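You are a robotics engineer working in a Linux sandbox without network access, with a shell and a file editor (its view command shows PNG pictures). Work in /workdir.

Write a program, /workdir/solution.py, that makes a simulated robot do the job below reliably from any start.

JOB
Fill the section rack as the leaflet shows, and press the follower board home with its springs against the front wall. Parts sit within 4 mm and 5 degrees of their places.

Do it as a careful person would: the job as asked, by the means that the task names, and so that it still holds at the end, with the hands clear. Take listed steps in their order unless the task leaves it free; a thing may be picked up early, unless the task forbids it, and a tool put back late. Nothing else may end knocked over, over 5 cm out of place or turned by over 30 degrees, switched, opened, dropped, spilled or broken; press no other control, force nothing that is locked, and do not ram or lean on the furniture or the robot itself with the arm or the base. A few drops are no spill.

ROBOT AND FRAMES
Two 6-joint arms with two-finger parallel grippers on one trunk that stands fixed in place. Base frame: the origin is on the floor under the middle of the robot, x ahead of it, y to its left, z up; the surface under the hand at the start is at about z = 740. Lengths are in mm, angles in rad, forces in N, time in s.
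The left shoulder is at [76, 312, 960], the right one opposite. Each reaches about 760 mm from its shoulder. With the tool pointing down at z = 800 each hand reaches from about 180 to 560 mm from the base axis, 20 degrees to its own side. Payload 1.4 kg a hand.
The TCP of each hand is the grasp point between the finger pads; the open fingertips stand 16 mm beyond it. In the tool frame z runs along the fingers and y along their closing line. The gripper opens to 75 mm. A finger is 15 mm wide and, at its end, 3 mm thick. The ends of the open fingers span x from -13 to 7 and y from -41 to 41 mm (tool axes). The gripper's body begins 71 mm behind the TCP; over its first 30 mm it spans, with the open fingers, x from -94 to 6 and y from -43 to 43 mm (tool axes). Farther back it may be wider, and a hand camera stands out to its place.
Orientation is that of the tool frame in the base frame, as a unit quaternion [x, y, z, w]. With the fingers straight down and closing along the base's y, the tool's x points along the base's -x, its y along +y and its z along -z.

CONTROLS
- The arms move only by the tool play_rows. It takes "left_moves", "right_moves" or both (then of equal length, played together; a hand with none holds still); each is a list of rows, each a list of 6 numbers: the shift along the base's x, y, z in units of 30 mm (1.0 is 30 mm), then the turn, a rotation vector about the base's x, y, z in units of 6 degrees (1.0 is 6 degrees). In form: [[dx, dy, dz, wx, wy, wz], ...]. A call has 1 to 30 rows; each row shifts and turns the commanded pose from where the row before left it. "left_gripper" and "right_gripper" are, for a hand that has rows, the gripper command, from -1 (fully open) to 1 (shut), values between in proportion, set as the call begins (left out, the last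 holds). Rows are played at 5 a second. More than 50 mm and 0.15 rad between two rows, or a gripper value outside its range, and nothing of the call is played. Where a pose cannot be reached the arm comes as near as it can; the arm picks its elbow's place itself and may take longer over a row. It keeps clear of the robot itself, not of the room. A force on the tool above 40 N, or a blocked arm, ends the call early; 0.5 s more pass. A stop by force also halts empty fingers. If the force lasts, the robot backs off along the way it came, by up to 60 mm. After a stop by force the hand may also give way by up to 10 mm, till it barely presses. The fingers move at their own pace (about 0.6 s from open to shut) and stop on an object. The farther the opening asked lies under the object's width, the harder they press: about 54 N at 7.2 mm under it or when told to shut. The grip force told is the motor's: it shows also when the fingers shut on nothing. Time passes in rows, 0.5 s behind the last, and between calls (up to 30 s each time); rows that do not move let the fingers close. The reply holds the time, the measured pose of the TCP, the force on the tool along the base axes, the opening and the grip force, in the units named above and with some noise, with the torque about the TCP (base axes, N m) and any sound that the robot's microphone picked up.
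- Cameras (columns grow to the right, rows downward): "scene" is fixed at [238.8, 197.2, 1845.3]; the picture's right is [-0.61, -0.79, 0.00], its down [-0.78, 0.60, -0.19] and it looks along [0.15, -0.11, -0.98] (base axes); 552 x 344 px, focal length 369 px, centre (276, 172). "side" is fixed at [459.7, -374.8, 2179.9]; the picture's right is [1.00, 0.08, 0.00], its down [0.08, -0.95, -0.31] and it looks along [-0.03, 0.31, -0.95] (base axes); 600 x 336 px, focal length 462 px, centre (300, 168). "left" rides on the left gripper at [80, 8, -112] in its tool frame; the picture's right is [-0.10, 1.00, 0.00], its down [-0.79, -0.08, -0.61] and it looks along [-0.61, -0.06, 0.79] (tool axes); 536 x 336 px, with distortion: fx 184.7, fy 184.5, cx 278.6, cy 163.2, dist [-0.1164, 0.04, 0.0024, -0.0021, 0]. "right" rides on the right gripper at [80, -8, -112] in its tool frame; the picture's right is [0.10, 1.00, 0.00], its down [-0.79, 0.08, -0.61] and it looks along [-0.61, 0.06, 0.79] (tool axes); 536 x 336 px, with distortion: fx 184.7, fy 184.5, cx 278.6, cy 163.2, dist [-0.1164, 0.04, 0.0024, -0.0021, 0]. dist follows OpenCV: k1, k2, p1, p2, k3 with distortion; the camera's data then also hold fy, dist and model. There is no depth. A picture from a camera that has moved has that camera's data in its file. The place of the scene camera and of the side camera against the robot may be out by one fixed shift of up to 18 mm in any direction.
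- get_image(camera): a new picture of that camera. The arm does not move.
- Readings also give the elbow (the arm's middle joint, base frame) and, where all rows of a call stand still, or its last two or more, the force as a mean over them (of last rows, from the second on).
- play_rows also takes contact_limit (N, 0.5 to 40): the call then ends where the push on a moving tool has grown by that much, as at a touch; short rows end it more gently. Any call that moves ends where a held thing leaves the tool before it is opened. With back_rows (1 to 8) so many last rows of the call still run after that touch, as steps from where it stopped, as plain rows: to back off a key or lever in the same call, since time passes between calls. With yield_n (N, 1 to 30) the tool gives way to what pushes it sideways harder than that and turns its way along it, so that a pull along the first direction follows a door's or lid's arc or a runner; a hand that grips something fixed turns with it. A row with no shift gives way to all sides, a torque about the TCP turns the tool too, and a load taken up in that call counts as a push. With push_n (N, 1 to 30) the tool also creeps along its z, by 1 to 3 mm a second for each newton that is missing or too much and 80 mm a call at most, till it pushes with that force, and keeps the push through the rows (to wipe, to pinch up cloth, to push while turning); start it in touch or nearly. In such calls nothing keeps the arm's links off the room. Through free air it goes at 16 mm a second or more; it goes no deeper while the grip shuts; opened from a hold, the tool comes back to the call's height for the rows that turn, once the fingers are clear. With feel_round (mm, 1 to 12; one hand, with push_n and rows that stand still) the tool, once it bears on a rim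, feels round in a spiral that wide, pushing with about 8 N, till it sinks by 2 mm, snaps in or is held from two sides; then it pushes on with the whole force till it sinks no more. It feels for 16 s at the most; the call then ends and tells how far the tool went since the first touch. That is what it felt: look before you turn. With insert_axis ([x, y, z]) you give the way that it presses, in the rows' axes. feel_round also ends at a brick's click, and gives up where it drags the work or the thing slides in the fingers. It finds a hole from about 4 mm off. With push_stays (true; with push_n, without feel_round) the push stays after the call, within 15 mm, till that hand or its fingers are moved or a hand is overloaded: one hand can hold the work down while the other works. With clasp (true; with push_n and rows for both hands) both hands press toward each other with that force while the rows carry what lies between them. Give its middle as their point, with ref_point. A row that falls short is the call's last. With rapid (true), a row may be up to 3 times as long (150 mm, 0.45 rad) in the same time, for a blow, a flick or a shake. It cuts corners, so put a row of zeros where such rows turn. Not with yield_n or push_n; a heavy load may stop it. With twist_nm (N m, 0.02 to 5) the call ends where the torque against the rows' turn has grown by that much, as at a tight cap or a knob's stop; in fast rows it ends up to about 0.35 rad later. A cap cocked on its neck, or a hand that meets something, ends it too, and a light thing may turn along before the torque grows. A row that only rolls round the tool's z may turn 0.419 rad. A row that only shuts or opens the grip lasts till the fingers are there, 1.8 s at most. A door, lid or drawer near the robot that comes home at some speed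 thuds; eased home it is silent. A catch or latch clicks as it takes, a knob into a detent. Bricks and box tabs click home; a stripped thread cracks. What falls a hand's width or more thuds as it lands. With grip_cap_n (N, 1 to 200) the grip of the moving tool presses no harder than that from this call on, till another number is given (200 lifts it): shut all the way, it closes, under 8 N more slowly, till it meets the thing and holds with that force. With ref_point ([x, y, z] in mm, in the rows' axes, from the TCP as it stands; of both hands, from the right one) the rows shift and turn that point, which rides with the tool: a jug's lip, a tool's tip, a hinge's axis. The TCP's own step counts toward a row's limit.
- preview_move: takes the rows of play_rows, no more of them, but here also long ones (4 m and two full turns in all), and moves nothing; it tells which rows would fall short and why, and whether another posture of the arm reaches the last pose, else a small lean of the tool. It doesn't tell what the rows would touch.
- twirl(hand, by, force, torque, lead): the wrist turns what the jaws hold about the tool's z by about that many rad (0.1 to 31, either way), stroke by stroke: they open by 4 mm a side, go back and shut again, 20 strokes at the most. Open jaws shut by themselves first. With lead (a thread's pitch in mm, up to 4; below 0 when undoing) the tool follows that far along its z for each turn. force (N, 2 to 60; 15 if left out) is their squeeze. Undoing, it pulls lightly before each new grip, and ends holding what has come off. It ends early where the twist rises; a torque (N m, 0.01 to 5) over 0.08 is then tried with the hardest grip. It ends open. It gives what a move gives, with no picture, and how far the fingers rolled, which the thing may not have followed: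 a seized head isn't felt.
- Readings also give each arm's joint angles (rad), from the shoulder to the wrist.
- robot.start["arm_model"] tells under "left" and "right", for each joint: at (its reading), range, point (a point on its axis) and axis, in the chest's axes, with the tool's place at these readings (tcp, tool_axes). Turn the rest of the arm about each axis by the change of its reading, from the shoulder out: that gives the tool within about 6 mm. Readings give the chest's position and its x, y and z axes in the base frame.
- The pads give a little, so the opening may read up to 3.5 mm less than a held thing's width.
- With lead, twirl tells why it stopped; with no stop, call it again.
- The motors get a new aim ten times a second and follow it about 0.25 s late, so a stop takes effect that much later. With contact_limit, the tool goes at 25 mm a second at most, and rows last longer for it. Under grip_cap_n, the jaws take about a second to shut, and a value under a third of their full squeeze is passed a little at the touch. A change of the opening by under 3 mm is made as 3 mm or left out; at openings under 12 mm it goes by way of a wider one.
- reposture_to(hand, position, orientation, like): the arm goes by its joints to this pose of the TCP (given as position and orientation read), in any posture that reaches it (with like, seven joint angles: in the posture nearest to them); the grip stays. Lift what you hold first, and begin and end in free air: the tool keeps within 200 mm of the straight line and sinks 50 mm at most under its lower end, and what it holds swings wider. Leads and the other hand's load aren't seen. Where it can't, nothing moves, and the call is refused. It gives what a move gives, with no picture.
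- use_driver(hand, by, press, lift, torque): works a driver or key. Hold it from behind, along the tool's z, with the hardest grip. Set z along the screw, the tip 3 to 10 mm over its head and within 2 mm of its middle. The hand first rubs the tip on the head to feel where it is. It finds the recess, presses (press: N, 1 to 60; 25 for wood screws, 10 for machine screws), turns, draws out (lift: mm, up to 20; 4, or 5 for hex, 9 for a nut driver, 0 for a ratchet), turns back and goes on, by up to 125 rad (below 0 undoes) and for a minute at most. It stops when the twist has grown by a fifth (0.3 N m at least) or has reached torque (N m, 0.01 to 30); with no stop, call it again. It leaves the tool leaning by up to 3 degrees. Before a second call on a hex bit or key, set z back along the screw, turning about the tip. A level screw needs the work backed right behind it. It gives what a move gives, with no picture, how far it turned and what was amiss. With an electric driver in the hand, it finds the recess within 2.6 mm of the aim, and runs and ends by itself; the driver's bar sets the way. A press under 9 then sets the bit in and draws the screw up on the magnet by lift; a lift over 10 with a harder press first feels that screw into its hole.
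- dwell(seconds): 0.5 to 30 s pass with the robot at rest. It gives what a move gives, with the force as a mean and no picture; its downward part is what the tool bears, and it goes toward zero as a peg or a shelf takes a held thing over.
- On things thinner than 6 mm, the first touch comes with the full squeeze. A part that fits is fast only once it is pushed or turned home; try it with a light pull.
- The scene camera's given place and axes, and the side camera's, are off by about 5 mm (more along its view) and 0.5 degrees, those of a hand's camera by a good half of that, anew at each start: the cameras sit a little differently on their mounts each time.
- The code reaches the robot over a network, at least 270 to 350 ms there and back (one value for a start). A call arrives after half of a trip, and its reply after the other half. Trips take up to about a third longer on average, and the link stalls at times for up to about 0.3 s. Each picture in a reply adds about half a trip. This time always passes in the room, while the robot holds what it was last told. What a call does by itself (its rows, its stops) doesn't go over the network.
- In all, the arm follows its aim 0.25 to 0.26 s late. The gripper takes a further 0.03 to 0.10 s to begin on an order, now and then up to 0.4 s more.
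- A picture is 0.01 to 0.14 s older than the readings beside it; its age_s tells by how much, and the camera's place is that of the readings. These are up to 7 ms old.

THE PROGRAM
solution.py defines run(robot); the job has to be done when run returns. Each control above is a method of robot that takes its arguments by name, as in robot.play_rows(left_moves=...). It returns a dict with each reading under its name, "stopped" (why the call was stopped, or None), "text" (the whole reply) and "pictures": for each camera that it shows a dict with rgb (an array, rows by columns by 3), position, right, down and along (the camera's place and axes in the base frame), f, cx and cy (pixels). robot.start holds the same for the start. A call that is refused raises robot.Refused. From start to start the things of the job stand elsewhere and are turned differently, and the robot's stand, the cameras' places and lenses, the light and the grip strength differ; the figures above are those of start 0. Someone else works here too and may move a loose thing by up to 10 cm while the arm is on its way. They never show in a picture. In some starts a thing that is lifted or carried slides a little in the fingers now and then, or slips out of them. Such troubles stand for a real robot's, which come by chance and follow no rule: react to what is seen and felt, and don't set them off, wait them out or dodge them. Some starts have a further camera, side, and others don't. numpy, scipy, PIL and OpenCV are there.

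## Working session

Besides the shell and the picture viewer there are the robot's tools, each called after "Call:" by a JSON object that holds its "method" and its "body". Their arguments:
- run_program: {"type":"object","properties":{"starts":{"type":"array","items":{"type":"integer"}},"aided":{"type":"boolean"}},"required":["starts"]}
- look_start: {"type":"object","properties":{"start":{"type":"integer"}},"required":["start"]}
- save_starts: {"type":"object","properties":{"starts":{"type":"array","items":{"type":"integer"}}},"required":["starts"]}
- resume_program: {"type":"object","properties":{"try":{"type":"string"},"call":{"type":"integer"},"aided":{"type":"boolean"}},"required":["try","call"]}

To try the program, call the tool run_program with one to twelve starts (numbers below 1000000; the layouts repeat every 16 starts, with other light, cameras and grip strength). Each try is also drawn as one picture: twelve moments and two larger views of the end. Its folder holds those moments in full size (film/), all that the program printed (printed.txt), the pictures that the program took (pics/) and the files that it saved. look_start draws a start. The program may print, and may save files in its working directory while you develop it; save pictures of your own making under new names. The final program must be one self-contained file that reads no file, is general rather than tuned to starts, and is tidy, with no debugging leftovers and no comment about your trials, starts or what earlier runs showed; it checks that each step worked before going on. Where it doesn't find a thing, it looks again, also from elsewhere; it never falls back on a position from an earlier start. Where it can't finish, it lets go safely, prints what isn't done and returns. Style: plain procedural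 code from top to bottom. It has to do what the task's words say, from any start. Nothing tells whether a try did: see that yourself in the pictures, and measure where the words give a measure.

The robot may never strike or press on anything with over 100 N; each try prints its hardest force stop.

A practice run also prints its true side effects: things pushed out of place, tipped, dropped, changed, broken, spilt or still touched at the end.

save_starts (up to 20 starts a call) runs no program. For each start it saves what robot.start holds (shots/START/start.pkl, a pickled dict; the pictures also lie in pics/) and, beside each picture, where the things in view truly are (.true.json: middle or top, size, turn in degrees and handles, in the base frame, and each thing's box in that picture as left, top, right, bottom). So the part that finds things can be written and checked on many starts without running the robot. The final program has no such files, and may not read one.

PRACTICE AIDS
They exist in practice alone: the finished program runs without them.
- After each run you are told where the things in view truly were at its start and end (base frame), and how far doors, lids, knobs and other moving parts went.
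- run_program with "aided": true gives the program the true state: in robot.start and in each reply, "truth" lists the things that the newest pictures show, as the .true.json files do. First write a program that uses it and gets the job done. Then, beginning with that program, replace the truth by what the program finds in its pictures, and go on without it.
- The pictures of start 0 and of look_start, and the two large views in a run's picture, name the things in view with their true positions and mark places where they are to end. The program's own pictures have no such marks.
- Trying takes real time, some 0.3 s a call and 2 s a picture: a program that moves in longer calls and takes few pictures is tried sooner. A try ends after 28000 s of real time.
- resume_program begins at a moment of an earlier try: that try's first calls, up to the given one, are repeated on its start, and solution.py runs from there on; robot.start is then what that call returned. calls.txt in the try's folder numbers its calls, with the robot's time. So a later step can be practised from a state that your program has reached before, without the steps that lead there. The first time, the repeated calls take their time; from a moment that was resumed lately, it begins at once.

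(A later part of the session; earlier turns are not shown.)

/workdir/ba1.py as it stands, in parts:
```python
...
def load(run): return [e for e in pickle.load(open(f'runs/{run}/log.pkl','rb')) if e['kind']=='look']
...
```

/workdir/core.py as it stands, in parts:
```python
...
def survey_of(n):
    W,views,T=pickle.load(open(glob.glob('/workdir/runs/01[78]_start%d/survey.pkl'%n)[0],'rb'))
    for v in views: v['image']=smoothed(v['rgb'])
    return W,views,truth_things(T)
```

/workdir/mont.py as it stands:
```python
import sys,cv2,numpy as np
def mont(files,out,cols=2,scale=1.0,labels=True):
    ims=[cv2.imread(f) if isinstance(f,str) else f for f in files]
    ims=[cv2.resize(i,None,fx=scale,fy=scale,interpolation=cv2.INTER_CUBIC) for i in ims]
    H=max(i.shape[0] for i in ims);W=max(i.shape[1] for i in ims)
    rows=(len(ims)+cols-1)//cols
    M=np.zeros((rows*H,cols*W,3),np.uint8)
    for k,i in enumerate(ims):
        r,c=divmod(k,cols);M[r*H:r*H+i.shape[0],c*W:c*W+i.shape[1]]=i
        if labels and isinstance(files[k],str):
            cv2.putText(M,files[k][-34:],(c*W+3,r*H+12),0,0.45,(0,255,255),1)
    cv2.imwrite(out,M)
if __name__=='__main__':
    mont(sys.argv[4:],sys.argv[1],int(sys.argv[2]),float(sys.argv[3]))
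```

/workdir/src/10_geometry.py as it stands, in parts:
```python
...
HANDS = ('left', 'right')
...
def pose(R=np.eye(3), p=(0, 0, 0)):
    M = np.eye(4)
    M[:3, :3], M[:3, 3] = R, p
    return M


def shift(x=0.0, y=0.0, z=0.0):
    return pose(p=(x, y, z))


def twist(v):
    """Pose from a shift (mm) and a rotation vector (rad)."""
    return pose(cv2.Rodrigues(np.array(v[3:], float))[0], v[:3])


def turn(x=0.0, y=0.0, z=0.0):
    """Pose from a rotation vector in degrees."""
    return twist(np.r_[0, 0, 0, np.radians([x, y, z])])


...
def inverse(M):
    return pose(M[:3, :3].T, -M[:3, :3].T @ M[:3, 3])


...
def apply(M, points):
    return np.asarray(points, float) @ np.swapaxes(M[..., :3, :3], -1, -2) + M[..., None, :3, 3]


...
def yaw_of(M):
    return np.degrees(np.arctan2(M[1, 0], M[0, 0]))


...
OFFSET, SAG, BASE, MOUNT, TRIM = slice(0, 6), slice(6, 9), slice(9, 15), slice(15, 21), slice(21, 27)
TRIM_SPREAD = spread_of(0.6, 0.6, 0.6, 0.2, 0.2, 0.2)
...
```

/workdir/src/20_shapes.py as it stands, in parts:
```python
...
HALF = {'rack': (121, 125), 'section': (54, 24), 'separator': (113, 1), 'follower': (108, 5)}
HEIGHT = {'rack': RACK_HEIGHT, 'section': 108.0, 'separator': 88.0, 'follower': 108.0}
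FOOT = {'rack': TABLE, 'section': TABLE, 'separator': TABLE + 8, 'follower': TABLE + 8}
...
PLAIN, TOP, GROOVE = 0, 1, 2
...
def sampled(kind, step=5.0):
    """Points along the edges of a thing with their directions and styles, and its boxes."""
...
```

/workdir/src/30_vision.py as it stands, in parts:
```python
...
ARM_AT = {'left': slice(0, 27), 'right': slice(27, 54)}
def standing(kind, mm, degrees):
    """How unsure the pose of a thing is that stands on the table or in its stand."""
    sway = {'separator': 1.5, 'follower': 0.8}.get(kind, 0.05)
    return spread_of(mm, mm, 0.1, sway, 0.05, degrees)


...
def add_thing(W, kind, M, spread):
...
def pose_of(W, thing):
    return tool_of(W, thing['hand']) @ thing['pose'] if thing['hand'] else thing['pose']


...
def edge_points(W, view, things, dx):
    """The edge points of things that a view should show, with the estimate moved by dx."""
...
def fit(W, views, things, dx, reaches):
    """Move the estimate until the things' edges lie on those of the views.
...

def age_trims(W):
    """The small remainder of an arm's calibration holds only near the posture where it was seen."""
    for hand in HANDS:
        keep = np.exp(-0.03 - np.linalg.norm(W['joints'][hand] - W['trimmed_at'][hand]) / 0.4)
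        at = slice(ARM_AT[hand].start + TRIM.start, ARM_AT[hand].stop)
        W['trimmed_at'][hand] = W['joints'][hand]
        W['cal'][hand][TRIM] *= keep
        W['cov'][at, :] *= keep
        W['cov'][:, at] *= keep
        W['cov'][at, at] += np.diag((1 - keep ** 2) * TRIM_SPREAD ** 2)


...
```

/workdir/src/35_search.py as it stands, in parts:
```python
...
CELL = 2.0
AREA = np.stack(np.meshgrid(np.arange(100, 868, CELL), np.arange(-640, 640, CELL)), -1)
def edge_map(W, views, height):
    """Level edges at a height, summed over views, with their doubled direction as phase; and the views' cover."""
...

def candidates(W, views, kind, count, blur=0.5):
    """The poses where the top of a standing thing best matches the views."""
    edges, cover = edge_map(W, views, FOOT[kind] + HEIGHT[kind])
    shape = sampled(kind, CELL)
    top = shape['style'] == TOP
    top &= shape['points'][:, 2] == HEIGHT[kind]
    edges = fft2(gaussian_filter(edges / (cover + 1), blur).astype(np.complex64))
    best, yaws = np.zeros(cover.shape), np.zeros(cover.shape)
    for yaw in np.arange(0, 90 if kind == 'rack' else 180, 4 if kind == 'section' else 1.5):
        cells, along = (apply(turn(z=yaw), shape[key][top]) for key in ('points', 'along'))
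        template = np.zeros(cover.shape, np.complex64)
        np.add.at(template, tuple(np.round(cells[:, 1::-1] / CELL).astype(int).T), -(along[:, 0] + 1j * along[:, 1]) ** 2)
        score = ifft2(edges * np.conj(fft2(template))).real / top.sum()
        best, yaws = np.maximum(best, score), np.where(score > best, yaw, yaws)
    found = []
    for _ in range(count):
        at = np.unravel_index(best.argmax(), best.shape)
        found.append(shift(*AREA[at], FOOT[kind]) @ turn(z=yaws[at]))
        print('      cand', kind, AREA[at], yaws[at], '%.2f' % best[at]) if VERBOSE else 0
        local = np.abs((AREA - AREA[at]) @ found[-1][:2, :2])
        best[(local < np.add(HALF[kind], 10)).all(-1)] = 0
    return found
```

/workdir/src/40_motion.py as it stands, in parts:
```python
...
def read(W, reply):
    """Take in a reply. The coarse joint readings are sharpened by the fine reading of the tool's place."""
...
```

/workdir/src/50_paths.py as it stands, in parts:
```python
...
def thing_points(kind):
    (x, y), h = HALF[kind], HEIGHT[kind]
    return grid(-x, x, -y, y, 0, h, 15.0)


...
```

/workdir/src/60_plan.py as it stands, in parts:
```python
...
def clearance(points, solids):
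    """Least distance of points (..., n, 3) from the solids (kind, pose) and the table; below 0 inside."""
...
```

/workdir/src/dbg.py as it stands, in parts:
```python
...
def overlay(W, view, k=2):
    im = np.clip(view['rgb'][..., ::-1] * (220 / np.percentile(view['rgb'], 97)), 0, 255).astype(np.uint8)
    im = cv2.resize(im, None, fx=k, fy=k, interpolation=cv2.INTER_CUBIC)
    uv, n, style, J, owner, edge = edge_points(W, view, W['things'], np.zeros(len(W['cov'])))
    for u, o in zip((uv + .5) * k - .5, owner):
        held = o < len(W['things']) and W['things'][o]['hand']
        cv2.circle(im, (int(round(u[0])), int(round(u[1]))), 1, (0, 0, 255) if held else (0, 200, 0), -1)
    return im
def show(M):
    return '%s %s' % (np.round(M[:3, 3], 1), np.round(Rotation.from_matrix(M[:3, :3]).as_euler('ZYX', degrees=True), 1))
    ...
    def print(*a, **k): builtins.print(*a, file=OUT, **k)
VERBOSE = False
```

```bash
cd /workdir && python3 - <<'EOF'
s=open('src/30_vision.py').read()
a=s.index('def age_trims'); 
s=s[:a]+'''def age_trims(W, joints):
    """The small remainder of an arm's calibration holds only near the posture where it was seen."""
    for hand in HANDS:
        keep = np.exp(-0.03 - np.linalg.norm(joints[hand] - W['trimmed_at'][hand]) / 0.4)
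        at = slice(ARM_AT[hand].start + TRIM.start, ARM_AT[hand].stop)
        W['cal'][hand][TRIM] *= keep
        W['cov'][at, :] *= keep
        W['cov'][:, at] *= keep
        W['cov'][at, at] += np.diag((1 - keep ** 2) * TRIM_SPREAD ** 2)
    W['trimmed_at'] = joints


def merit(seen):
    return sum(count * (share - 0.3) for count, share in seen)


def is_seen(thing):
    count, share = thing['seen']
    return count >= 15 and share > 0.45


def update(W, views, things, tries=1):
    """Take views of one moment into the estimate. Things that don't show where expected are left out."""
    age_trims(W, views[0]['joints'])
    root = np.linalg.cholesky(W['cov'])
    starts = [root @ W['random'].normal(size=len(root)) * (k > 0) for k in range(tries)]
    dx, cov, seen = max((fit(W, views, things, start, (14, 9, 6, 4, 2.5, 2)) for start in starts),
                        key=lambda result: merit(result[2]))
    for thing, result in zip(things, seen):
        thing['seen'] = result
    good = [t for t in things if is_seen(t)]
    if good:
        dx, cov, _ = fit(W, views, good, dx, (2.5, 2))
        W['cov'] = (cov + cov.T) / 2
        for hand in HANDS:
            W['cal'][hand] += dx[ARM_AT[hand]]
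        for thing in W['things']:
            thing['pose'] = thing['pose'] @ twist(dx[thing['at']])
    return merit(seen)


def fork(W):
    """A copy of the estimate to try something on."""
    return dict(W, cal={hand: W['cal'][hand].copy() for hand in HANDS}, cov=W['cov'].copy(),
                things=[dict(thing) for thing in W['things']])
'''
open('src/30_vision.py','w').write(s)
EOF
cat > t16.py <<'EOF'
from core import *
def chain(W,views,order,tries):
    return sum(update(W,[views[i]],W['things'],tries if k<3 else 2) for k,i in enumerate(order))
for n in map(int,sys.argv[1:]):
    W,views,T=survey_of(n); R=T[0][1]
    t0=time.time(); seeds=[]
    for i in (2,3,10,11):
        for M in candidates(W,[views[i]],'rack',2,2.0):
            for a in (0,90):
                F=fork(W); r=add_thing(F,'rack',M@turn(z=a),standing('rack',40,5))
                m=update(F,[views[i]],[r])
                seeds.append((m,i,F))
    seeds.sort(key=lambda s:-s[0])
    print(n,' '.join('%d:%.0f(%.0f,%.0f)'%(i,m,np.linalg.norm(F['things'][0]['pose'][:2,3]-R[:2,3]),(yaw_of(F['things'][0]['pose'])-yaw_of(R)+45)%180-45) for m,i,F in seeds[:8]),'%.1fs'%(time.time()-t0))
    m,i,F=seeds[0]
    own=i//8*8
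    out=''
    for base in (own,8-own):
        for k,j in enumerate((2,3,5,1,4,0,6,7)):
            if base+j!=i:
                update(F,[views[base+j]],F['things'],24 if k==0 else 6); c,s=F['things'][0]['seen']; out+=' %d/%d'%(100*s,c)
        out+=' |'
    print('   ',out,show(inverse(R)@F['things'][0]['pose']),'%.1fs'%(time.time()-t0))
EOF
export OMP_NUM_THREADS=1 OPENBLAS_NUM_THREADS=1; python3 t16.py 48 49 50 51 52 53 54 55 > v/o1 & python3 t16.py 56 57 58 59 60 61 62 63 >v/o2; wait; cat v/o1 v/o2
```

```text
48 2:380(22,-1) 3:354(21,-1) 10:315(22,-4) 10:176(36,87) 2:146(15,88) 11:118(26,87) 11:112(14,-3) 3:85(15,87) 1.9s
     83/654 87/479 86/332 62/422 80/639 91/130 84/327 | 82/682 78/642 86/446 62/417 61/336 73/535 47/24 87/243 | [-6.2 -5.7  0. ] [-0.4 -0.  -0. ] 4.9s
49 2:371(5,-0) 3:349(3,-0) 10:259(8,1) 11:166(6,1) 10:148(7,90) 3:145(6,90) 2:136(20,90) 3:96(256,93) 1.9s
     84/641 77/477 76/513 64/427 73/605 90/160 83/375 | 71/632 60/546 80/311 59/385 50/230 61/378 0/0 38/40 | [-3.1  4.2  0. ] [-179.3    0.     0. ] 4.9s
50 2:368(15,2) 10:325(6,-1) 3:320(13,2) 11:196(3,-1) 10:168(5,89) 2:147(13,92) 3:143(5,92) 11:134(4,90) 1.6s
     78/660 76/467 77/505 68/410 74/617 90/131 77/341 | 80/650 71/544 85/372 77/344 53/243 68/458 89/15 88/126 | [2.2 2.6 0. ] [179.6   0.    0. ] 4.5s
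51 10:373(6,1) 11:344(8,1) 2:339(20,2) 3:234(19,2) 10:212(14,91) 11:162(15,91) 3:86(21,94) 2:53(35,94) 1.7s
     80/679 91/328 76/351 67/352 76/496 83/19 84/224 | 77/719 68/607 83/334 62/550 59/246 67/451 94/31 90/188 | [-0.1  3.7 -0. ] [-179.7   -0.     0. ] 4.5s
52 2:271(9,-1) 10:261(3,0) 3:211(10,-0) 10:181(9,90) 11:156(9,2) 11:84(24,90) 10:62(213,89) 2:57(30,89) 1.7s
     77/440 76/377 83/616 69/500 77/630 90/145 82/451 | 74/587 58/441 76/187 62/252 34/165 61/268 0/0 0/0 | [1.2 7.3 0. ] [179.7   0.    0. ] 4.2s
53 2:363(11,0) 3:339(12,0) 10:321(10,-3) 11:212(12,-3) 11:127(11,88) 10:117(18,87) 2:93(45,90) 3:60(37,87) 1.6s
     83/631 83/247 77/432 76/394 76/422 92/51 86/171 | 76/693 64/606 83/164 52/426 59/251 68/259 0/0 83/89 | [ 0.8 -9.9  0. ] [-179.8   -0.     0. ] 4.1s
54 10:302(13,2) 2:230(13,-2) 11:208(11,2) 10:200(18,92) 3:183(11,-2) 11:152(18,91) 3:39(246,-1) 3:36(11,89) 1.7s
     72/487 82/98 60/268 62/145 63/147 0/0 0/0 | 77/484 76/387 75/301 77/650 78/493 74/566 78/156 76/459 | [-1.   6.3  0. ] [179.7  -0.    0. ] 4.1s
55 10:344(7,2) 2:318(4,-1) 3:297(2,-1) 11:230(8,2) 10:169(17,92) 11:164(14,92) 2:141(6,90) 3:125(219,2) 1.7s
     73/533 89/262 73/359 57/219 76/334 0/0 87/38 | 76/692 75/648 81/361 79/535 62/467 71/576 85/100 82/338 | [1.2 4.1 0. ] [179.6  -0.    0. ] 4.7s
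56 2:407(9,-2) 10:406(5,-3) 3:342(9,-2) 11:338(2,-3) 2:162(16,86) 3:144(3,88) 11:124(1,87) 10:120(23,87) 1.9s
     79/696 91/269 75/468 75/417 81/457 0/0 82/123 | 86/721 80/673 87/301 83/456 67/362 84/462 95/41 93/201 | [ 2.2  5.  -0. ] [-0.3 -0.   0. ] 4.7s
57 2:319(13,-2) 10:203(8,1) 11:164(14,-0) 11:145(20,89) 3:121(38,-0) 10:108(15,90) 2:88(14,87) 3:79(208,88) 1.7s
     83/620 76/508 82/513 66/431 76/628 85/194 82/384 | 66/552 59/559 78/363 76/279 47/238 66/459 0/0 21/34 | [2.7 2.4 0. ] [179.9   0.    0. ] 4.5s
58 10:359(11,-2) 2:330(7,-1) 11:325(9,-2) 3:210(9,-1) 11:145(2,88) 2:130(16,89) 10:114(3,88) 3:99(15,88) 1.7s
     77/683 83/379 73/511 55/396 71/525 82/63 83/280 | 77/690 66/583 89/290 66/383 54/255 66/412 0/0 84/132 | [3.1 0.3 0. ] [-179.6   -0.     0. ] 4.6s
59 2:351(24,4) 10:285(17,0) 3:275(19,4) 10:165(23,90) 11:163(20,0) 11:124(23,90) 3:86(13,97) 2:71(238,10) 2.0s
     76/593 75/427 76/561 60/395 72/594 88/169 83/397 | 76/617 62/496 86/243 74/267 45/222 69/332 0/0 0/0 | [-6.2 -5.3  0. ] [179.6  -0.    0. ] 4.8s
60 2:254(4,0) 3:151(12,1) 2:136(10,91) 3:116(10,90) 10:57(68,-2) 10:43(215,94) 11:40(198,84) 10:35(215,4) 1.8s
     60/558 79/372 69/337 48/267 60/481 0/0 41/54 | 77/659 79/618 74/458 72/541 67/410 67/585 89/127 79/372 | [-2.6 15.8 -0. ] [-179.6   -0.     0. ] 4.9s
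61 10:361(10,1) 2:335(7,-1) 11:289(7,1) 3:254(9,-0) 10:180(10,91) 11:159(6,91) 11:109(150,2) 2:93(25,90) 1.7s
     78/669 90/283 68/473 66/344 80/397 0/0 88/179 | 78/697 69/639 83/318 64/413 66/320 65/519 80/34 91/183 | [-4.3 -0.5  0. ] [-179.9   -0.     0. ] 4.4s
62 2:343(13,-0) 10:323(4,0) 11:286(2,0) 3:276(13,-0) 10:123(25,89) 2:120(28,90) 3:97(16,88) 11:77(8,90) 1.7s
     75/613 87/217 64/355 66/259 67/355 0/0 78/53 | 78/662 75/630 84/261 76/528 71/372 70/483 82/63 77/276 | [ 4.5 -4.5 -0. ] [179.8  -0.    0. ] 4.5s
63 3:318(5,-1) 2:303(6,-1) 10:293(8,-1) 11:222(8,-1) 10:210(4,88) 11:133(11,90) 3:90(29,89) 2:60(8,90) 1.8s
     75/658 74/477 79/509 66/445 75/605 86/223 80/399 | 80/584 72/527 88/293 78/341 49/207 73/410 0/0 28/31 | [-3.1 -1.2  0. ] [-179.4    0.     0. ] 5.2s
```

```bash
cd /workdir && cat >> src/35_search.py <<'EOF'


def tried(W, views, kind, M, mm, degrees):
    """Fit a further thing to views, beginning at M. Returns its merit, its share of matched points and its pose."""
    trial = fork(W)
    thing = add_thing(trial, kind, M, standing(kind, mm, degrees))
    dx, _, seen = fit(trial, views, [thing], np.zeros(len(trial['cov'])), (8, 5, 3, 2.5, 2))
    return merit(seen), seen[0][1], M @ twist(dx[thing['at']])


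def faced_right(W, views, M):
    """The rack's pose or that turned half round, whichever has the slots where the views show them."""
    r = [tried(W, views, 'rack', M @ turn(z=angle), 1, 0.3) for angle in (0, 180)]
    print('   flip', r[0][0], r[1][0]) if VERBOSE else 0
    return max(r, key=lambda result: result[0])[2]


def find_rack(W, views):
    """Find the rack with cameras that are still far off, and calibrate them on it."""
    seeds = []
    for view in views:
        for M in candidates(W, [view], 'rack', 2, 2.0):
            for angle in (0, 90):
                trial = fork(W)
                rack = add_thing(trial, 'rack', M @ turn(z=angle), standing('rack', 40, 5))
                seeds.append((update(trial, [view], [rack]), view, trial))
    _, first, trial = max(seeds, key=lambda seed: seed[0])
    rack, shown = trial['things'][0], set()
    rest = [view for view in views if view is not first]
    rest.sort(key=lambda view: (view['hand'] != first['hand'], -len(edge_points(trial, view, [rack], 0 * trial['cov'][0])[0])))
    for view in rest:
        if update(trial, [view], [rack], 6 if view['hand'] in shown else 24) > 100:
            shown.add(view['hand'])
    if len(shown) < 2:
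        return False
    rack['pose'] = faced_right(dict(trial, things=[]), views, rack['pose'])
    W.update(trial)
    return True


def overlap(kind, M, thing):
    points = apply(M, thing_points(kind))
    return clearance(points, [(thing['kind'], thing['pose'])]) < -0.5


def find_parts(W, views, kind, count):
    """The poses of up to so many further parts of a kind."""
    trial, found = fork(W), []
    results = [tried(trial, views, kind, M, 4, 2) for M in candidates(W, views, kind, count + 8)]
    for m, share, M in sorted(results, key=lambda result: -result[1]):
        ov = any(overlap(kind, M, thing) for thing in trial['things'])
        print('      res', kind, M[:2, 3].round(), round(yaw_of(M)), '%.0f %.2f' % (m, share), 'overlap' * ov) if VERBOSE else 0
        if len(found) < count and share > 0.4 and not ov:
            add_thing(trial, kind, M, standing(kind, 1, 1))
            found.append(M)
    return found
EOF
cat > t17.py <<'EOF'
from core import *
import core
core.VERBOSE=len(sys.argv)==2
for n in map(int,sys.argv[1:]):
    W,views,T=survey_of(n); R=T[0][1]
    t0=time.time()
    ok=find_rack(W,views); G=R@inverse(W['things'][0]['pose'])
    print(n,ok,show(inverse(R)@W['things'][0]['pose']),'%.1fs'%(time.time()-t0))
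    for kind,c in (('section',8),('follower',1),('separator',3)):
        s=''
        for M in find_parts(W,views,kind,c):
            add_thing(W,kind,M,standing(kind,2,1))
            X=min((X for k,X in T if k==kind),key=lambda X:np.linalg.norm((X-G@M)[:2,3]))
            s+=' %.0f/%.0f'%(np.linalg.norm((X-G@M)[:2,3]),(yaw_of(G@M)-yaw_of(X)+90)%180-90)
        print('   ',kind,s,'%.1fs'%(time.time()-t0))
    pickle.dump(W,open('v/W%d.pkl'%n,'wb'))
EOF
export OMP_NUM_THREADS=1 OPENBLAS_NUM_THREADS=1; python3 t17.py 60 | grep -v 'cand rack'
```

```text
   flip 2444.9946639402647 2746.503724709194
60 True [-2.2 15.2  0. ] [ 0.2  0.1 -0. ] 11.0s
      cand section [462. 154.] 80.0 0.71
      cand section [ 462. -266.] 84.0 0.67
      cand section [346. 174.] 108.0 0.67
      cand section [550. 142.] 104.0 0.65
      cand section [ 566. -298.] 72.0 0.61
      cand section [ 328. -238.] 96.0 0.57
      cand section [ 654. -278.] 100.0 0.53
      cand section [638. 194.] 76.0 0.49
      cand section [502. 152.] 88.0 0.30
      cand section [ 614. -282.] 92.0 0.29
      cand section [422. 162.] 76.0 0.28
      cand section [ 526. -288.] 76.0 0.27
      cand section [598. 200.] 84.0 0.26
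      cand section [ 422. -262.] 84.0 0.25
      cand section [ 288. -242.] 96.0 0.24
      cand section [ 462. -192.] 176.0 0.23
      res section [ 328. -237.] 94 347 0.81 
      res section [346. 174.] 106 498 0.80 
      res section [ 462. -266.] 85 300 0.68 
      res section [462. 154.] 81 408 0.67 
      res section [550. 142.] 103 376 0.58 
      res section [ 565. -298.] 73 248 0.57 
      res section [ 653. -278.] 99 290 0.56 
      res section [638. 194.] 77 258 0.49 
      res section [ 288. -243.] 96 18 0.33 overlap
      res section [ 613. -281.] 90 19 0.32 overlap
      res section [598. 201.] 84 14 0.31 overlap
      res section [ 422. -261.] 79 -0 0.30 overlap
      res section [ 526. -287.] 74 -3 0.30 overlap
      res section [422. 162.] 75 -35 0.27 overlap
      res section [ 462. -192.] 176 -19 0.27 overlap
      res section [503. 152.] 88 -63 0.25 overlap
    section  1/-0 1/0 1/0 1/-0 2/-0 1/-1 2/0 0/-0 13.7s
      cand follower [390. -68.] 94.5 0.60
      cand follower [ 526. -174.] 4.5 0.58
      cand follower [ 540. -406.] 1.5 0.56
      cand follower [498.  54.] 4.5 0.49
      cand follower [ 644. -166.] 3.0 0.33
      cand follower [628. -50.] 94.5 0.32
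      cand follower [380.  60.] 94.5 0.31
      cand follower [ 408. -186.] 6.0 0.28
      cand follower [ 592. -184.] 3.0 0.25
      res follower [389. -65.] 94 296 0.78 overlap
      res follower [497.  53.] 4 316 0.64 overlap
      res follower [ 540. -406.] 1 335 0.61 
      res follower [629. -50.] 94 249 0.59 overlap
      res follower [ 528. -174.] 4 217 0.52 overlap
      res follower [380.  59.] 94 82 0.40 overlap
      res follower [ 409. -186.] 5 86 0.40 overlap
      res follower [ 592. -184.] 4 88 0.37 
      res follower [ 643. -167.] 3 93 0.36 overlap
    follower  1/1 16.5s
      cand separator [532. 340.] 0.0 0.59
      cand separator [532. 278.] 0.0 0.46
      cand separator [400. -74.] 96.0 0.43
      cand separator [534. 314.] 0.0 0.40
      cand separator [ 700. -174.] 3.0 0.36
      cand separator [ 540. -170.] 4.5 0.35
      cand separator [652. -42.] 94.5 0.35
      cand separator [688. 248.] 178.5 0.32
      cand separator [ 548. -182.] 4.5 0.31
      cand separator [420. 452.] 0.0 0.31
      cand separator [ 698. -150.] 10.5 0.29
      res separator [400. -74.] 95 25 0.97 overlap
      res separator [650. -42.] 99 65 0.63 
      res separator [533. 341.] 1 333 0.62 
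      res separator [533. 277.] 0 261 0.55 
      res separator [535. 314.] 1 150 0.44 
      res separator [ 547. -182.] 5 3 0.30 overlap
      res separator [ 699. -150.] 11 3 0.30 overlap
      res separator [688. 248.] 179 -26 0.27 overlap
      res separator [ 700. -174.] 3 -41 0.25 
      res separator [419. 450.] 1 -76 0.20 
      res separator [ 540. -170.] 4 0 0.00 overlap
    separator  336/-81 5/0 6/0 19.6s
```

```bash
cd /workdir && python3 - <<'EOF'
s=open('src/35_search.py').read()
s=s.replace("key=lambda result: -result[1])","key=lambda result: -result[0])")
open('src/35_search.py','w').write(s)
s=open('t17.py').read()
s=s.replace("""        for M in find_parts(W,views,kind,c):
            add_thing(W,kind,M,standing(kind,2,1))
""","""        new=[add_thing(W,kind,M,standing(kind,3,1.5)) for M in find_parts(W,views,kind,c)]
        for v in views: update(W,[v],new)
        G=R@inverse(W['things'][0]['pose'])
        for t in new:
            M=t['pose']
""").replace("s+=' %.0f/%.0f'%(np.linalg.norm((X-G@M)[:2,3]),","s+=' %.0f,%.0f/%.0f'%(*(G@M-X)[:2,3],")
open('t17.py','w').write(s)
EOF
export OMP_NUM_THREADS=1 OPENBLAS_NUM_THREADS=1; python3 t17.py 48 49 50 51 52 53 54 55 > v/o1 & python3 t17.py 56 57 58 59 60 61 62 63 >v/o2; wait; cat v/o1 v/o2
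```

```text
48 True [-1.6 -5.3  0. ] [-0.4  0.   0. ] 11.0s
    section  1,-1/-0 1,1/1 0,-0/-0 -0,1/0 -0,0/0 1,-0/1 0,0/0 -0,1/1 15.0s
    follower  1,-1/0 18.2s
    separator  0,0/-0 -0,2/0 1,6/1 21.9s
49 True [-3.3  3.1 -0. ] [ 0.6 -0.   0. ] 11.8s
    section  -1,1/-0 -3,-1/-1 -2,-0/0 0,1/-0 -4,-1/-1 1,1/-0 -0,0/-0 1,0/-0 15.6s
    follower  -2,-1/-0 18.8s
    separator  2,1/-0 2,-1/-0 143,-352/87 22.3s
50 True [1.4 3.7 0. ] [-0.4 -0.  -0. ] 10.9s
    section  -1,1/1 -1,1/0 -2,1/-0 -1,1/0 -2,1/0 -2,1/1 -2,1/1 -2,1/-0 14.4s
    follower  -1,-0/0 17.5s
    separator  -2,1/0 -2,2/0 -2,8/1 20.9s
51 True [-1.4  3.4  0. ] [ 0.5 -0.  -0. ] 10.6s
    section  -2,-1/0 -4,-1/1 -4,-0/-1 -0,2/-1 -4,1/-0 -4,2/-0 0,1/-1 -1,1/-0 14.2s
    follower  -6,-1/-0 17.2s
    separator  2,0/-1 2,1/-1 2,-1/-1 20.8s
52 True [0.7 7.3 0. ] [-0.3  0.  -0. ] 11.2s
    section  -2,-0/0 -1,-0/-0 -1,-1/0 -1,-1/-0 -0,1/0 -1,1/0 -1,1/0 -1,1/0 14.7s
    follower  -1,-1/-0 17.9s
    separator  -1,-1/-0 -1,5/0 -253,-16/-90 20.9s
53 True [ 1.3 -7.1  0. ] [ 0.1 -0.  -0. ] 9.8s
    section  -1,-1/0 -0,-0/-0 -0,-1/-0 0,-1/0 -1,-1/0 -0,-1/0 -1,-0/-0 12.8s
    follower  -1,-1/-0 15.5s
    separator  -0,-2/-1 1,7/0 -1,-1/0 18.6s
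54 True [-0.2  6.3  0. ] [-0.4  0.   0. ] 9.8s
    section  1,2/1 1,0/1 2,0/1 2,-1/1 -1,1/1 -2,0/0 -2,2/0 -2,-1/-0 13.0s
    follower  3,-0/0 16.0s
    separator  121,-279/-87 -3,-3/0 108,-317/-88 19.3s
55 True [1.4 5.5 0. ] [-0.4 -0.  -0. ] 9.9s
    section  -2,-0/-0 -2,-1/0 -1,-1/1 -1,-0/0 -1,-0/-0 -1,-0/0 -1,1/-0 -2,0/-0 13.2s
    follower  -1,-1/0 16.2s
    separator  -2,-2/-1 -2,3/1 -1,2/0 19.4s
56 True [2.  2.7 0. ] [-0.2 -0.   0. ] 11.2s
    section  0,0/0 0,1/0 1,-1/0 -0,2/0 -1,1/0 1,-0/0 -0,1/0 0,1/0 14.6s
    follower  2,-0/0 17.6s
    separator  -0,5/-0 -0,1/0 -0,1/0 21.1s
57 True [0.5 5.8 0. ] [ 0.1 -0.  -0. ] 11.4s
    section  -3,2/-1 -2,-0/0 -2,0/-0 2,2/-0 -2,-0/-0 1,3/-0 1,2/-0 1,1/-0 15.1s
    follower  -3,-1/-0 18.4s
    separator  3,1/-1 3,1/-0 167,-361/82 21.8s
58 True [ 1.  -1.1  0. ] [ 0.5  0.  -0. ] 11.1s
    section  -1,2/-1 3,2/-1 3,1/-0 -1,-0/-0 2,0/-0 2,2/-0 -1,0/0 -1,-0/0 14.7s
    follower  -2,-1/-0 17.9s
    separator  5,5/-2 4,0/-0 3,1/-1 21.2s
59 True [-3.9 -8.4  0. ] [-0.4 -0.   0. ] 10.3s
    section  1,-1/-0 0,-4/0 1,-2/1 -2,-3/-0 0,-1/-0 -2,-2/0 -2,-0/1 -2,0/0 13.9s
    follower  1,-2/0 17.2s
    separator  -2,-2/0 -3,-0/1 160,-339/90 20.4s
60 True [-2.2 15.2  0. ] [ 0.2  0.1 -0. ] 10.6s
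    section  0,1/0 -1,1/-0 -1,1/-0 1,1/-0 0,1/0 -2,2/1 -0,1/-1 -0,2/-0 14.2s
    follower  1,2/0 17.2s
    separator  -0,3/0 -1,1/0 -0,2/0 20.9s
61 True [-3.2  1.1  0. ] [-0. -0. -0.] 10.4s
    section  -3,-1/0 -1,-2/-0 0,0/0 -3,0/1 -0,-0/0 0,-1/1 -4,1/1 -3,-0/1 13.7s
    follower  1,-2/0 16.7s
    separator  -4,3/0 -4,2/0 -5,-7/0 20.1s
62 True [ 5.1 -4.6  0. ] [-0.3  0.  -0. ] 10.2s
    section  1,1/0 1,1/-0 0,1/-1 -1,1/0 0,-0/0 -1,0/0 -1,-0/-1 -2,0/-0 13.5s
    follower  -2,-1/-0 16.4s
    separator  1,3/0 1,-4/-1 1,2/0 19.7s
63 True [-2.8 -0.8  0. ] [ 0.7 -0.  -0. ] 9.9s
    section  -4,0/-0 -3,1/0 -3,1/0 0,3/-1 -1,1/-1 0,2/-1 -3,0/1 -1,1/0 13.4s
    follower  -4,1/-0 16.4s
    separator  1,1/-1 2,2/-0 95,-469/89 19.6s
```

```bash
cd /workdir && cat > t18.py <<'EOF'
from core import *
ims=[]
for n in (54,49,50):
    _,views,T=survey_of(n); W=pickle.load(open('v/W%d.pkl'%n,'rb'))
    e,c=edge_map(W,views,836.)
    e=e/(c+1)
    im=np.clip(128-200*e.real,0,255).astype(np.uint8)[400:,50:300]
    ims.append(cv2.resize(cv2.cvtColor(im,cv2.COLOR_GRAY2BGR),None,fx=2.2,fy=2.2))
    G=W['things'][0]['pose']@inverse(T[0][1])
    for k,M in T:
        if k=='separator':
            p=(G@M)[:2,3]; cv2.circle(ims[-1],(int((p[0]-200-118)/2*2.2),int((p[1]-160)/2*2.2)),2,(0,0,255),-1)
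mont(ims,'v/a.jpg',3,1)
_,views,T=survey_of(54); W=pickle.load(open('v/W54.pkl','rb'))
mont([overlay(W,views[i]) for i in (0,4,5,6,7,1)],'v/b.jpg',2,0.9)
EOF
python3 t18.py
```

```text
(no output)
```

View /workdir/v/a.jpg

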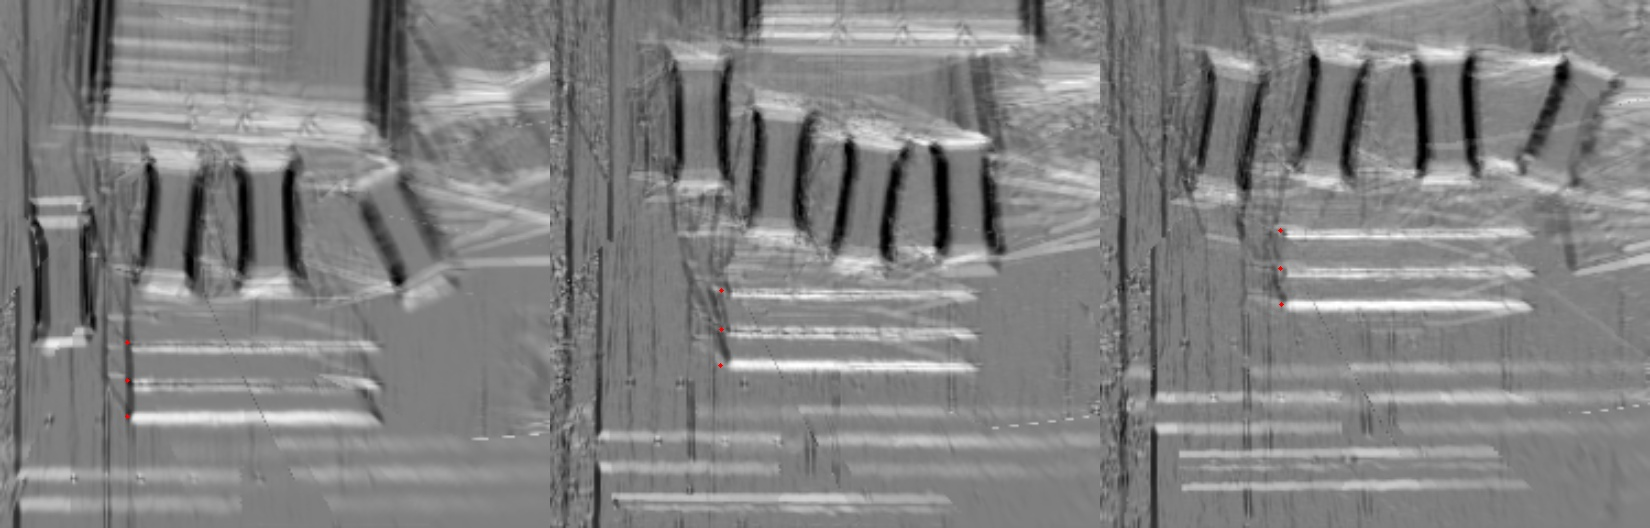

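View /workdir/v/b.jpg

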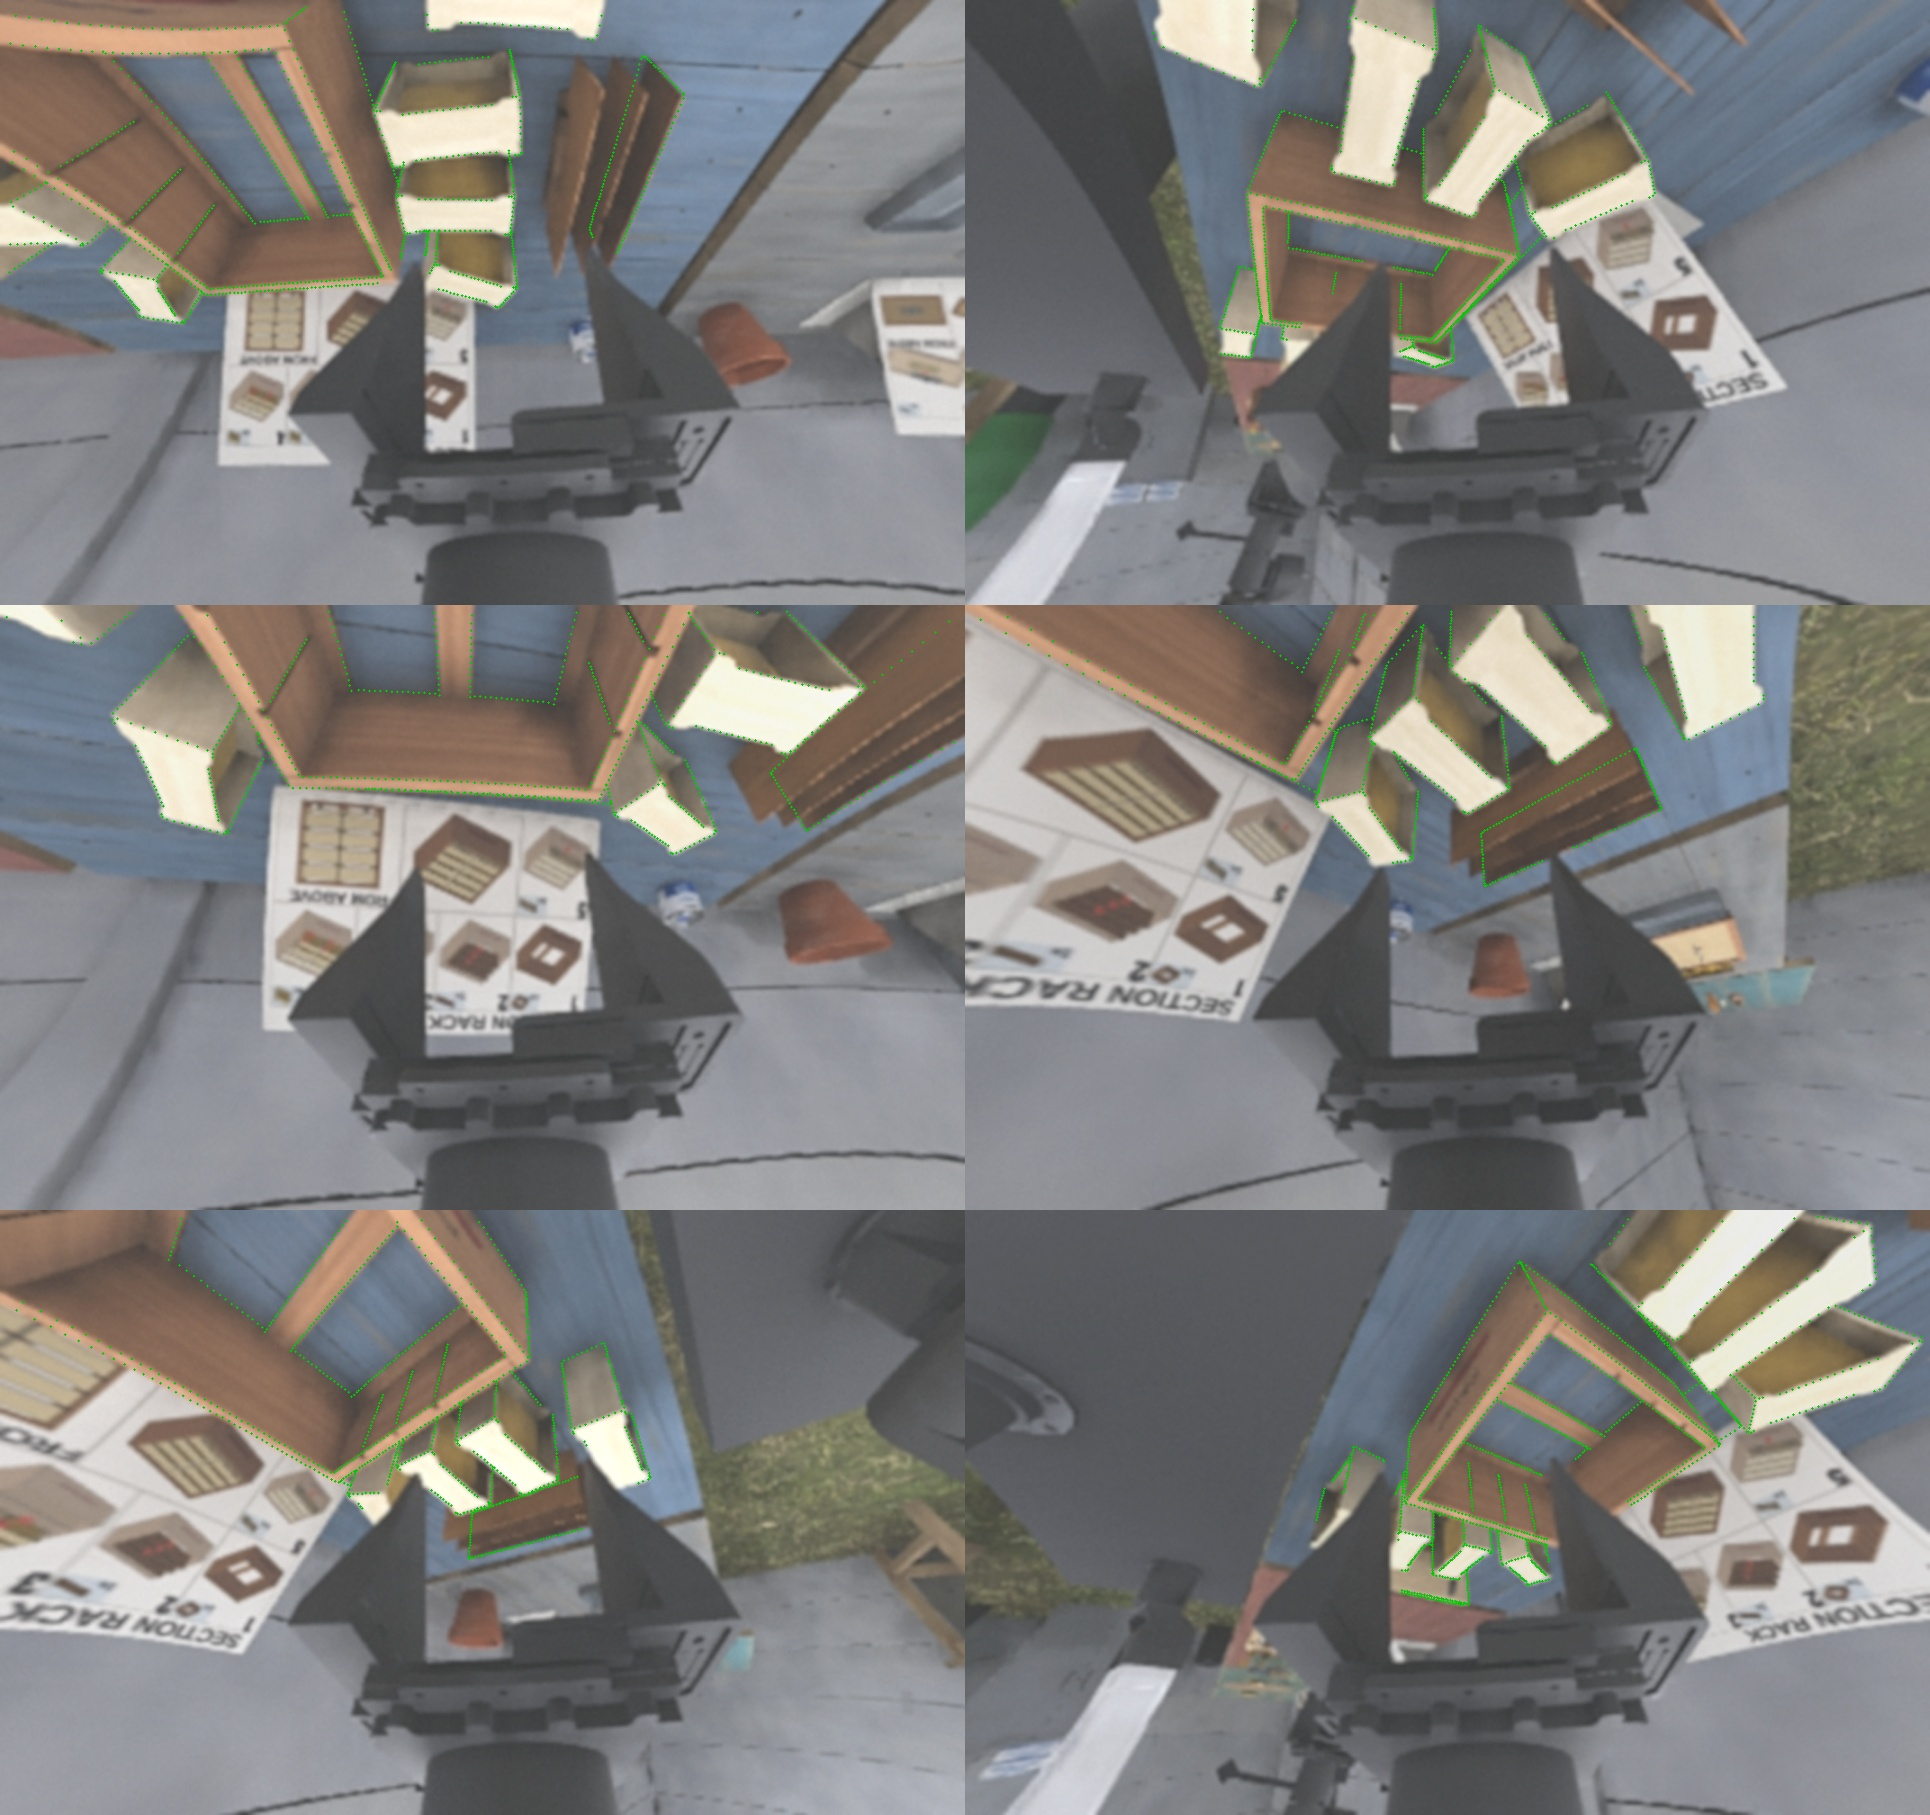

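```bash
cd /workdir && python3 - <<'EOF'
s=open('src/35_search.py').read()
a=s.index('def candidates'); b=s.index('def tried')
s=s[:a]+'''def footprint(kind, M, margin):
    """The cells of the search area that a thing covers."""
    return (np.abs((AREA - M[:2, 3]) @ M[:2, :2]) < np.add(HALF[kind], margin)).all(-1)


def candidates(W, views, kind, count, blur=0.5):
    """The (score, pose) where the top of a further standing thing best matches the views."""
    edges, cover = edge_map(W, views, FOOT[kind] + HEIGHT[kind])
    edges = gaussian_filter(edges / (cover + 1), blur).astype(np.complex64)
    for thing in W['things']:
        edges[footprint(thing['kind'], pose_of(W, thing), 3 if kind == 'section' else 12)] = 0
    shape = sampled(kind, CELL)
    top = (shape['style'] == TOP) & (shape['points'][:, 2] == HEIGHT[kind])
    points, along = shape['points'][top], shape['along'][top]
    weight = np.ones(len(points)) / len(points)
    if kind == 'separator':
        # a mere line must end where the board does
        beyond = np.array([(s * x, 0, 0) for s in (-1, 1) for x in np.arange(120, 160, CELL)])
        points, along = np.r_[points, beyond], np.r_[along, 0 * beyond + [1, 0, 0]]
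        weight = np.r_[weight, np.full(len(beyond), -0.7 / len(beyond))]
    edges, best, yaws = fft2(edges), np.zeros(cover.shape), np.zeros(cover.shape)
    for yaw in np.arange(0, 90 if kind == 'rack' else 180, 4 if kind == 'section' else 1.5):
        cells, way = np.round(apply(turn(z=yaw), points) / CELL).astype(int), apply(turn(z=yaw), along)
        template = np.zeros(cover.shape, np.complex64)
        np.add.at(template, (cells[:, 1], cells[:, 0]), -weight * (way[:, 0] + 1j * way[:, 1]) ** 2)
        score = ifft2(edges * np.conj(fft2(template))).real
        best, yaws = np.maximum(best, score), np.where(score > best, yaw, yaws)
    found = []
    for _ in range(count):
        at = np.unravel_index(best.argmax(), best.shape)
        found.append((best[at], shift(*AREA[at], FOOT[kind]) @ turn(z=yaws[at])))
        best[footprint(kind, found[-1][1], np.add(HALF[kind], 10 * (kind != 'section')) * (1 if kind != 'rack' else 0))] = 0
    return found


'''+s[b:]
s=s.replace("for M in candidates(W, [view], 'rack', 2, 2.0)","for _, M in candidates(W, [view], 'rack', 2, 2.0)")
open('src/35_search.py','w').write(s)
EOF
cat > t19.py <<'EOF'
from core import *
for n in map(int,sys.argv[1:]):
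    _,views,T=survey_of(n); W=pickle.load(open('v/W%d.pkl'%n,'rb')); R=T[0][1]
    G=R@inverse(W['things'][0]['pose'])
    all_=W['things']
    s=str(n)
    for kind,k,c in (('section',1,10),('follower',9,2),('separator',10,5)):
        W['things']=all_[:k]
        s+=' | '
        for sc,M in candidates(W,views,kind,c):
            X=min((X for k,X in T if k==kind),key=lambda X:np.linalg.norm((X-G@M)[:2,3]))
            d=(G@M-X)[:2,3]
            s+=' %.0f'%(100*sc)+(('(%.0f,%.0f)'%tuple(d) if kind!='section' else '') if np.abs(d).max()<15 else 'X')
    print(s)
EOF
export OMP_NUM_THREADS=1 OPENBLAS_NUM_THREADS=1; python3 t19.py 48 49 50 51 52 53 54 55 > v/o1 & python3 t19.py 56 57 58 59 60 61 62 63 >v/o2; wait; cat v/o1 v/o2
```

```text
48 |  74 72 71 71 69 68 61 52 26X 25X |  68(0,-1) 29X |  61(-7,-1) 42(-6,5) 41(-1,6) 33X 32X
49 |  73 70 70 70 68 68 63 63 28X 24X |  66(-2,-2) 28X |  52(-3,-2) 42X 41(0,4) 37X 31(3,5)
50 |  75 72 71 70 70 68 63 51 26X 20X |  66(-2,-1) 25X |  58(-9,-1) 44(-2,5) 37X 34(-4,4) 29X
51 |  73 71 71 70 68 65 64 56 27X 25X |  64(-5,-0) 27X |  57(-3,-3) 49(-0,5) 40(4,4) 31X 30X
52 |  71 70 70 69 69 64 54 49 33X 24X |  64(-0,-2) 24X |  51(-11,-3) 35X 34(2,3) 33X 31X
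53 |  71 70 69 69 69 64 63 59 36X 23X |  25X 24X |  61(-7,-3) 40(1,2) 33X 31X 28X
54 |  74 73 73 69 69 63 58 56 26X 20X |  65(4,-0) 24X |  48(-12,-1) 38X 38X 37X 31X
55 |  73 72 71 70 70 66 65 57 21X 19X |  67(-1,-1) 28X |  61(-10,-2) 44(4,2) 37(-2,3) 37X 33X
56 |  76 71 71 70 68 68 68 66 28X 19X |  67(1,-0) 28X |  62(-4,-1) 55(-3,5) 48(-3,6) 37X 32X
57 |  73 73 71 71 71 69 66 65 23X 18X |  70(-4,-1) 29X |  55(-0,0) 45X 44(2,6) 32X 32X
58 |  74 73 72 71 69 68 65 59 27X 21X |  63(-2,1) 25X |  54(-0,-2) 44(1,4) 41X 40(2,5) 36X
59 |  70 70 69 68 67 64 58 52 33X 24X |  67(1,-3) 28X |  55(-8,-3) 41(-4,3) 34X 30(-0,4) 29X
60 |  72 70 68 66 63 61 56 50 21X 19X |  56(1,1) 25X |  58(-6,-2) 46(-12,4) 42(-14,5) 41X 32X
61 |  74 73 71 71 69 68 67 64 22X 20X |  64(1,1) 29X |  55(-6,1) 45(-0,7) 40(-6,2) 34X 32X
62 |  70 70 69 68 67 64 63 62 23X 19X |  56(-1,1) 31X |  58(-2,1) 45(-2,5) 44(-4,6) 35X 33X
63 |  71 70 69 68 68 68 55 46 21X 17X |  65(-3,1) 28X |  51(-5,0) 40X 39(-8,4) 37X 31X
```

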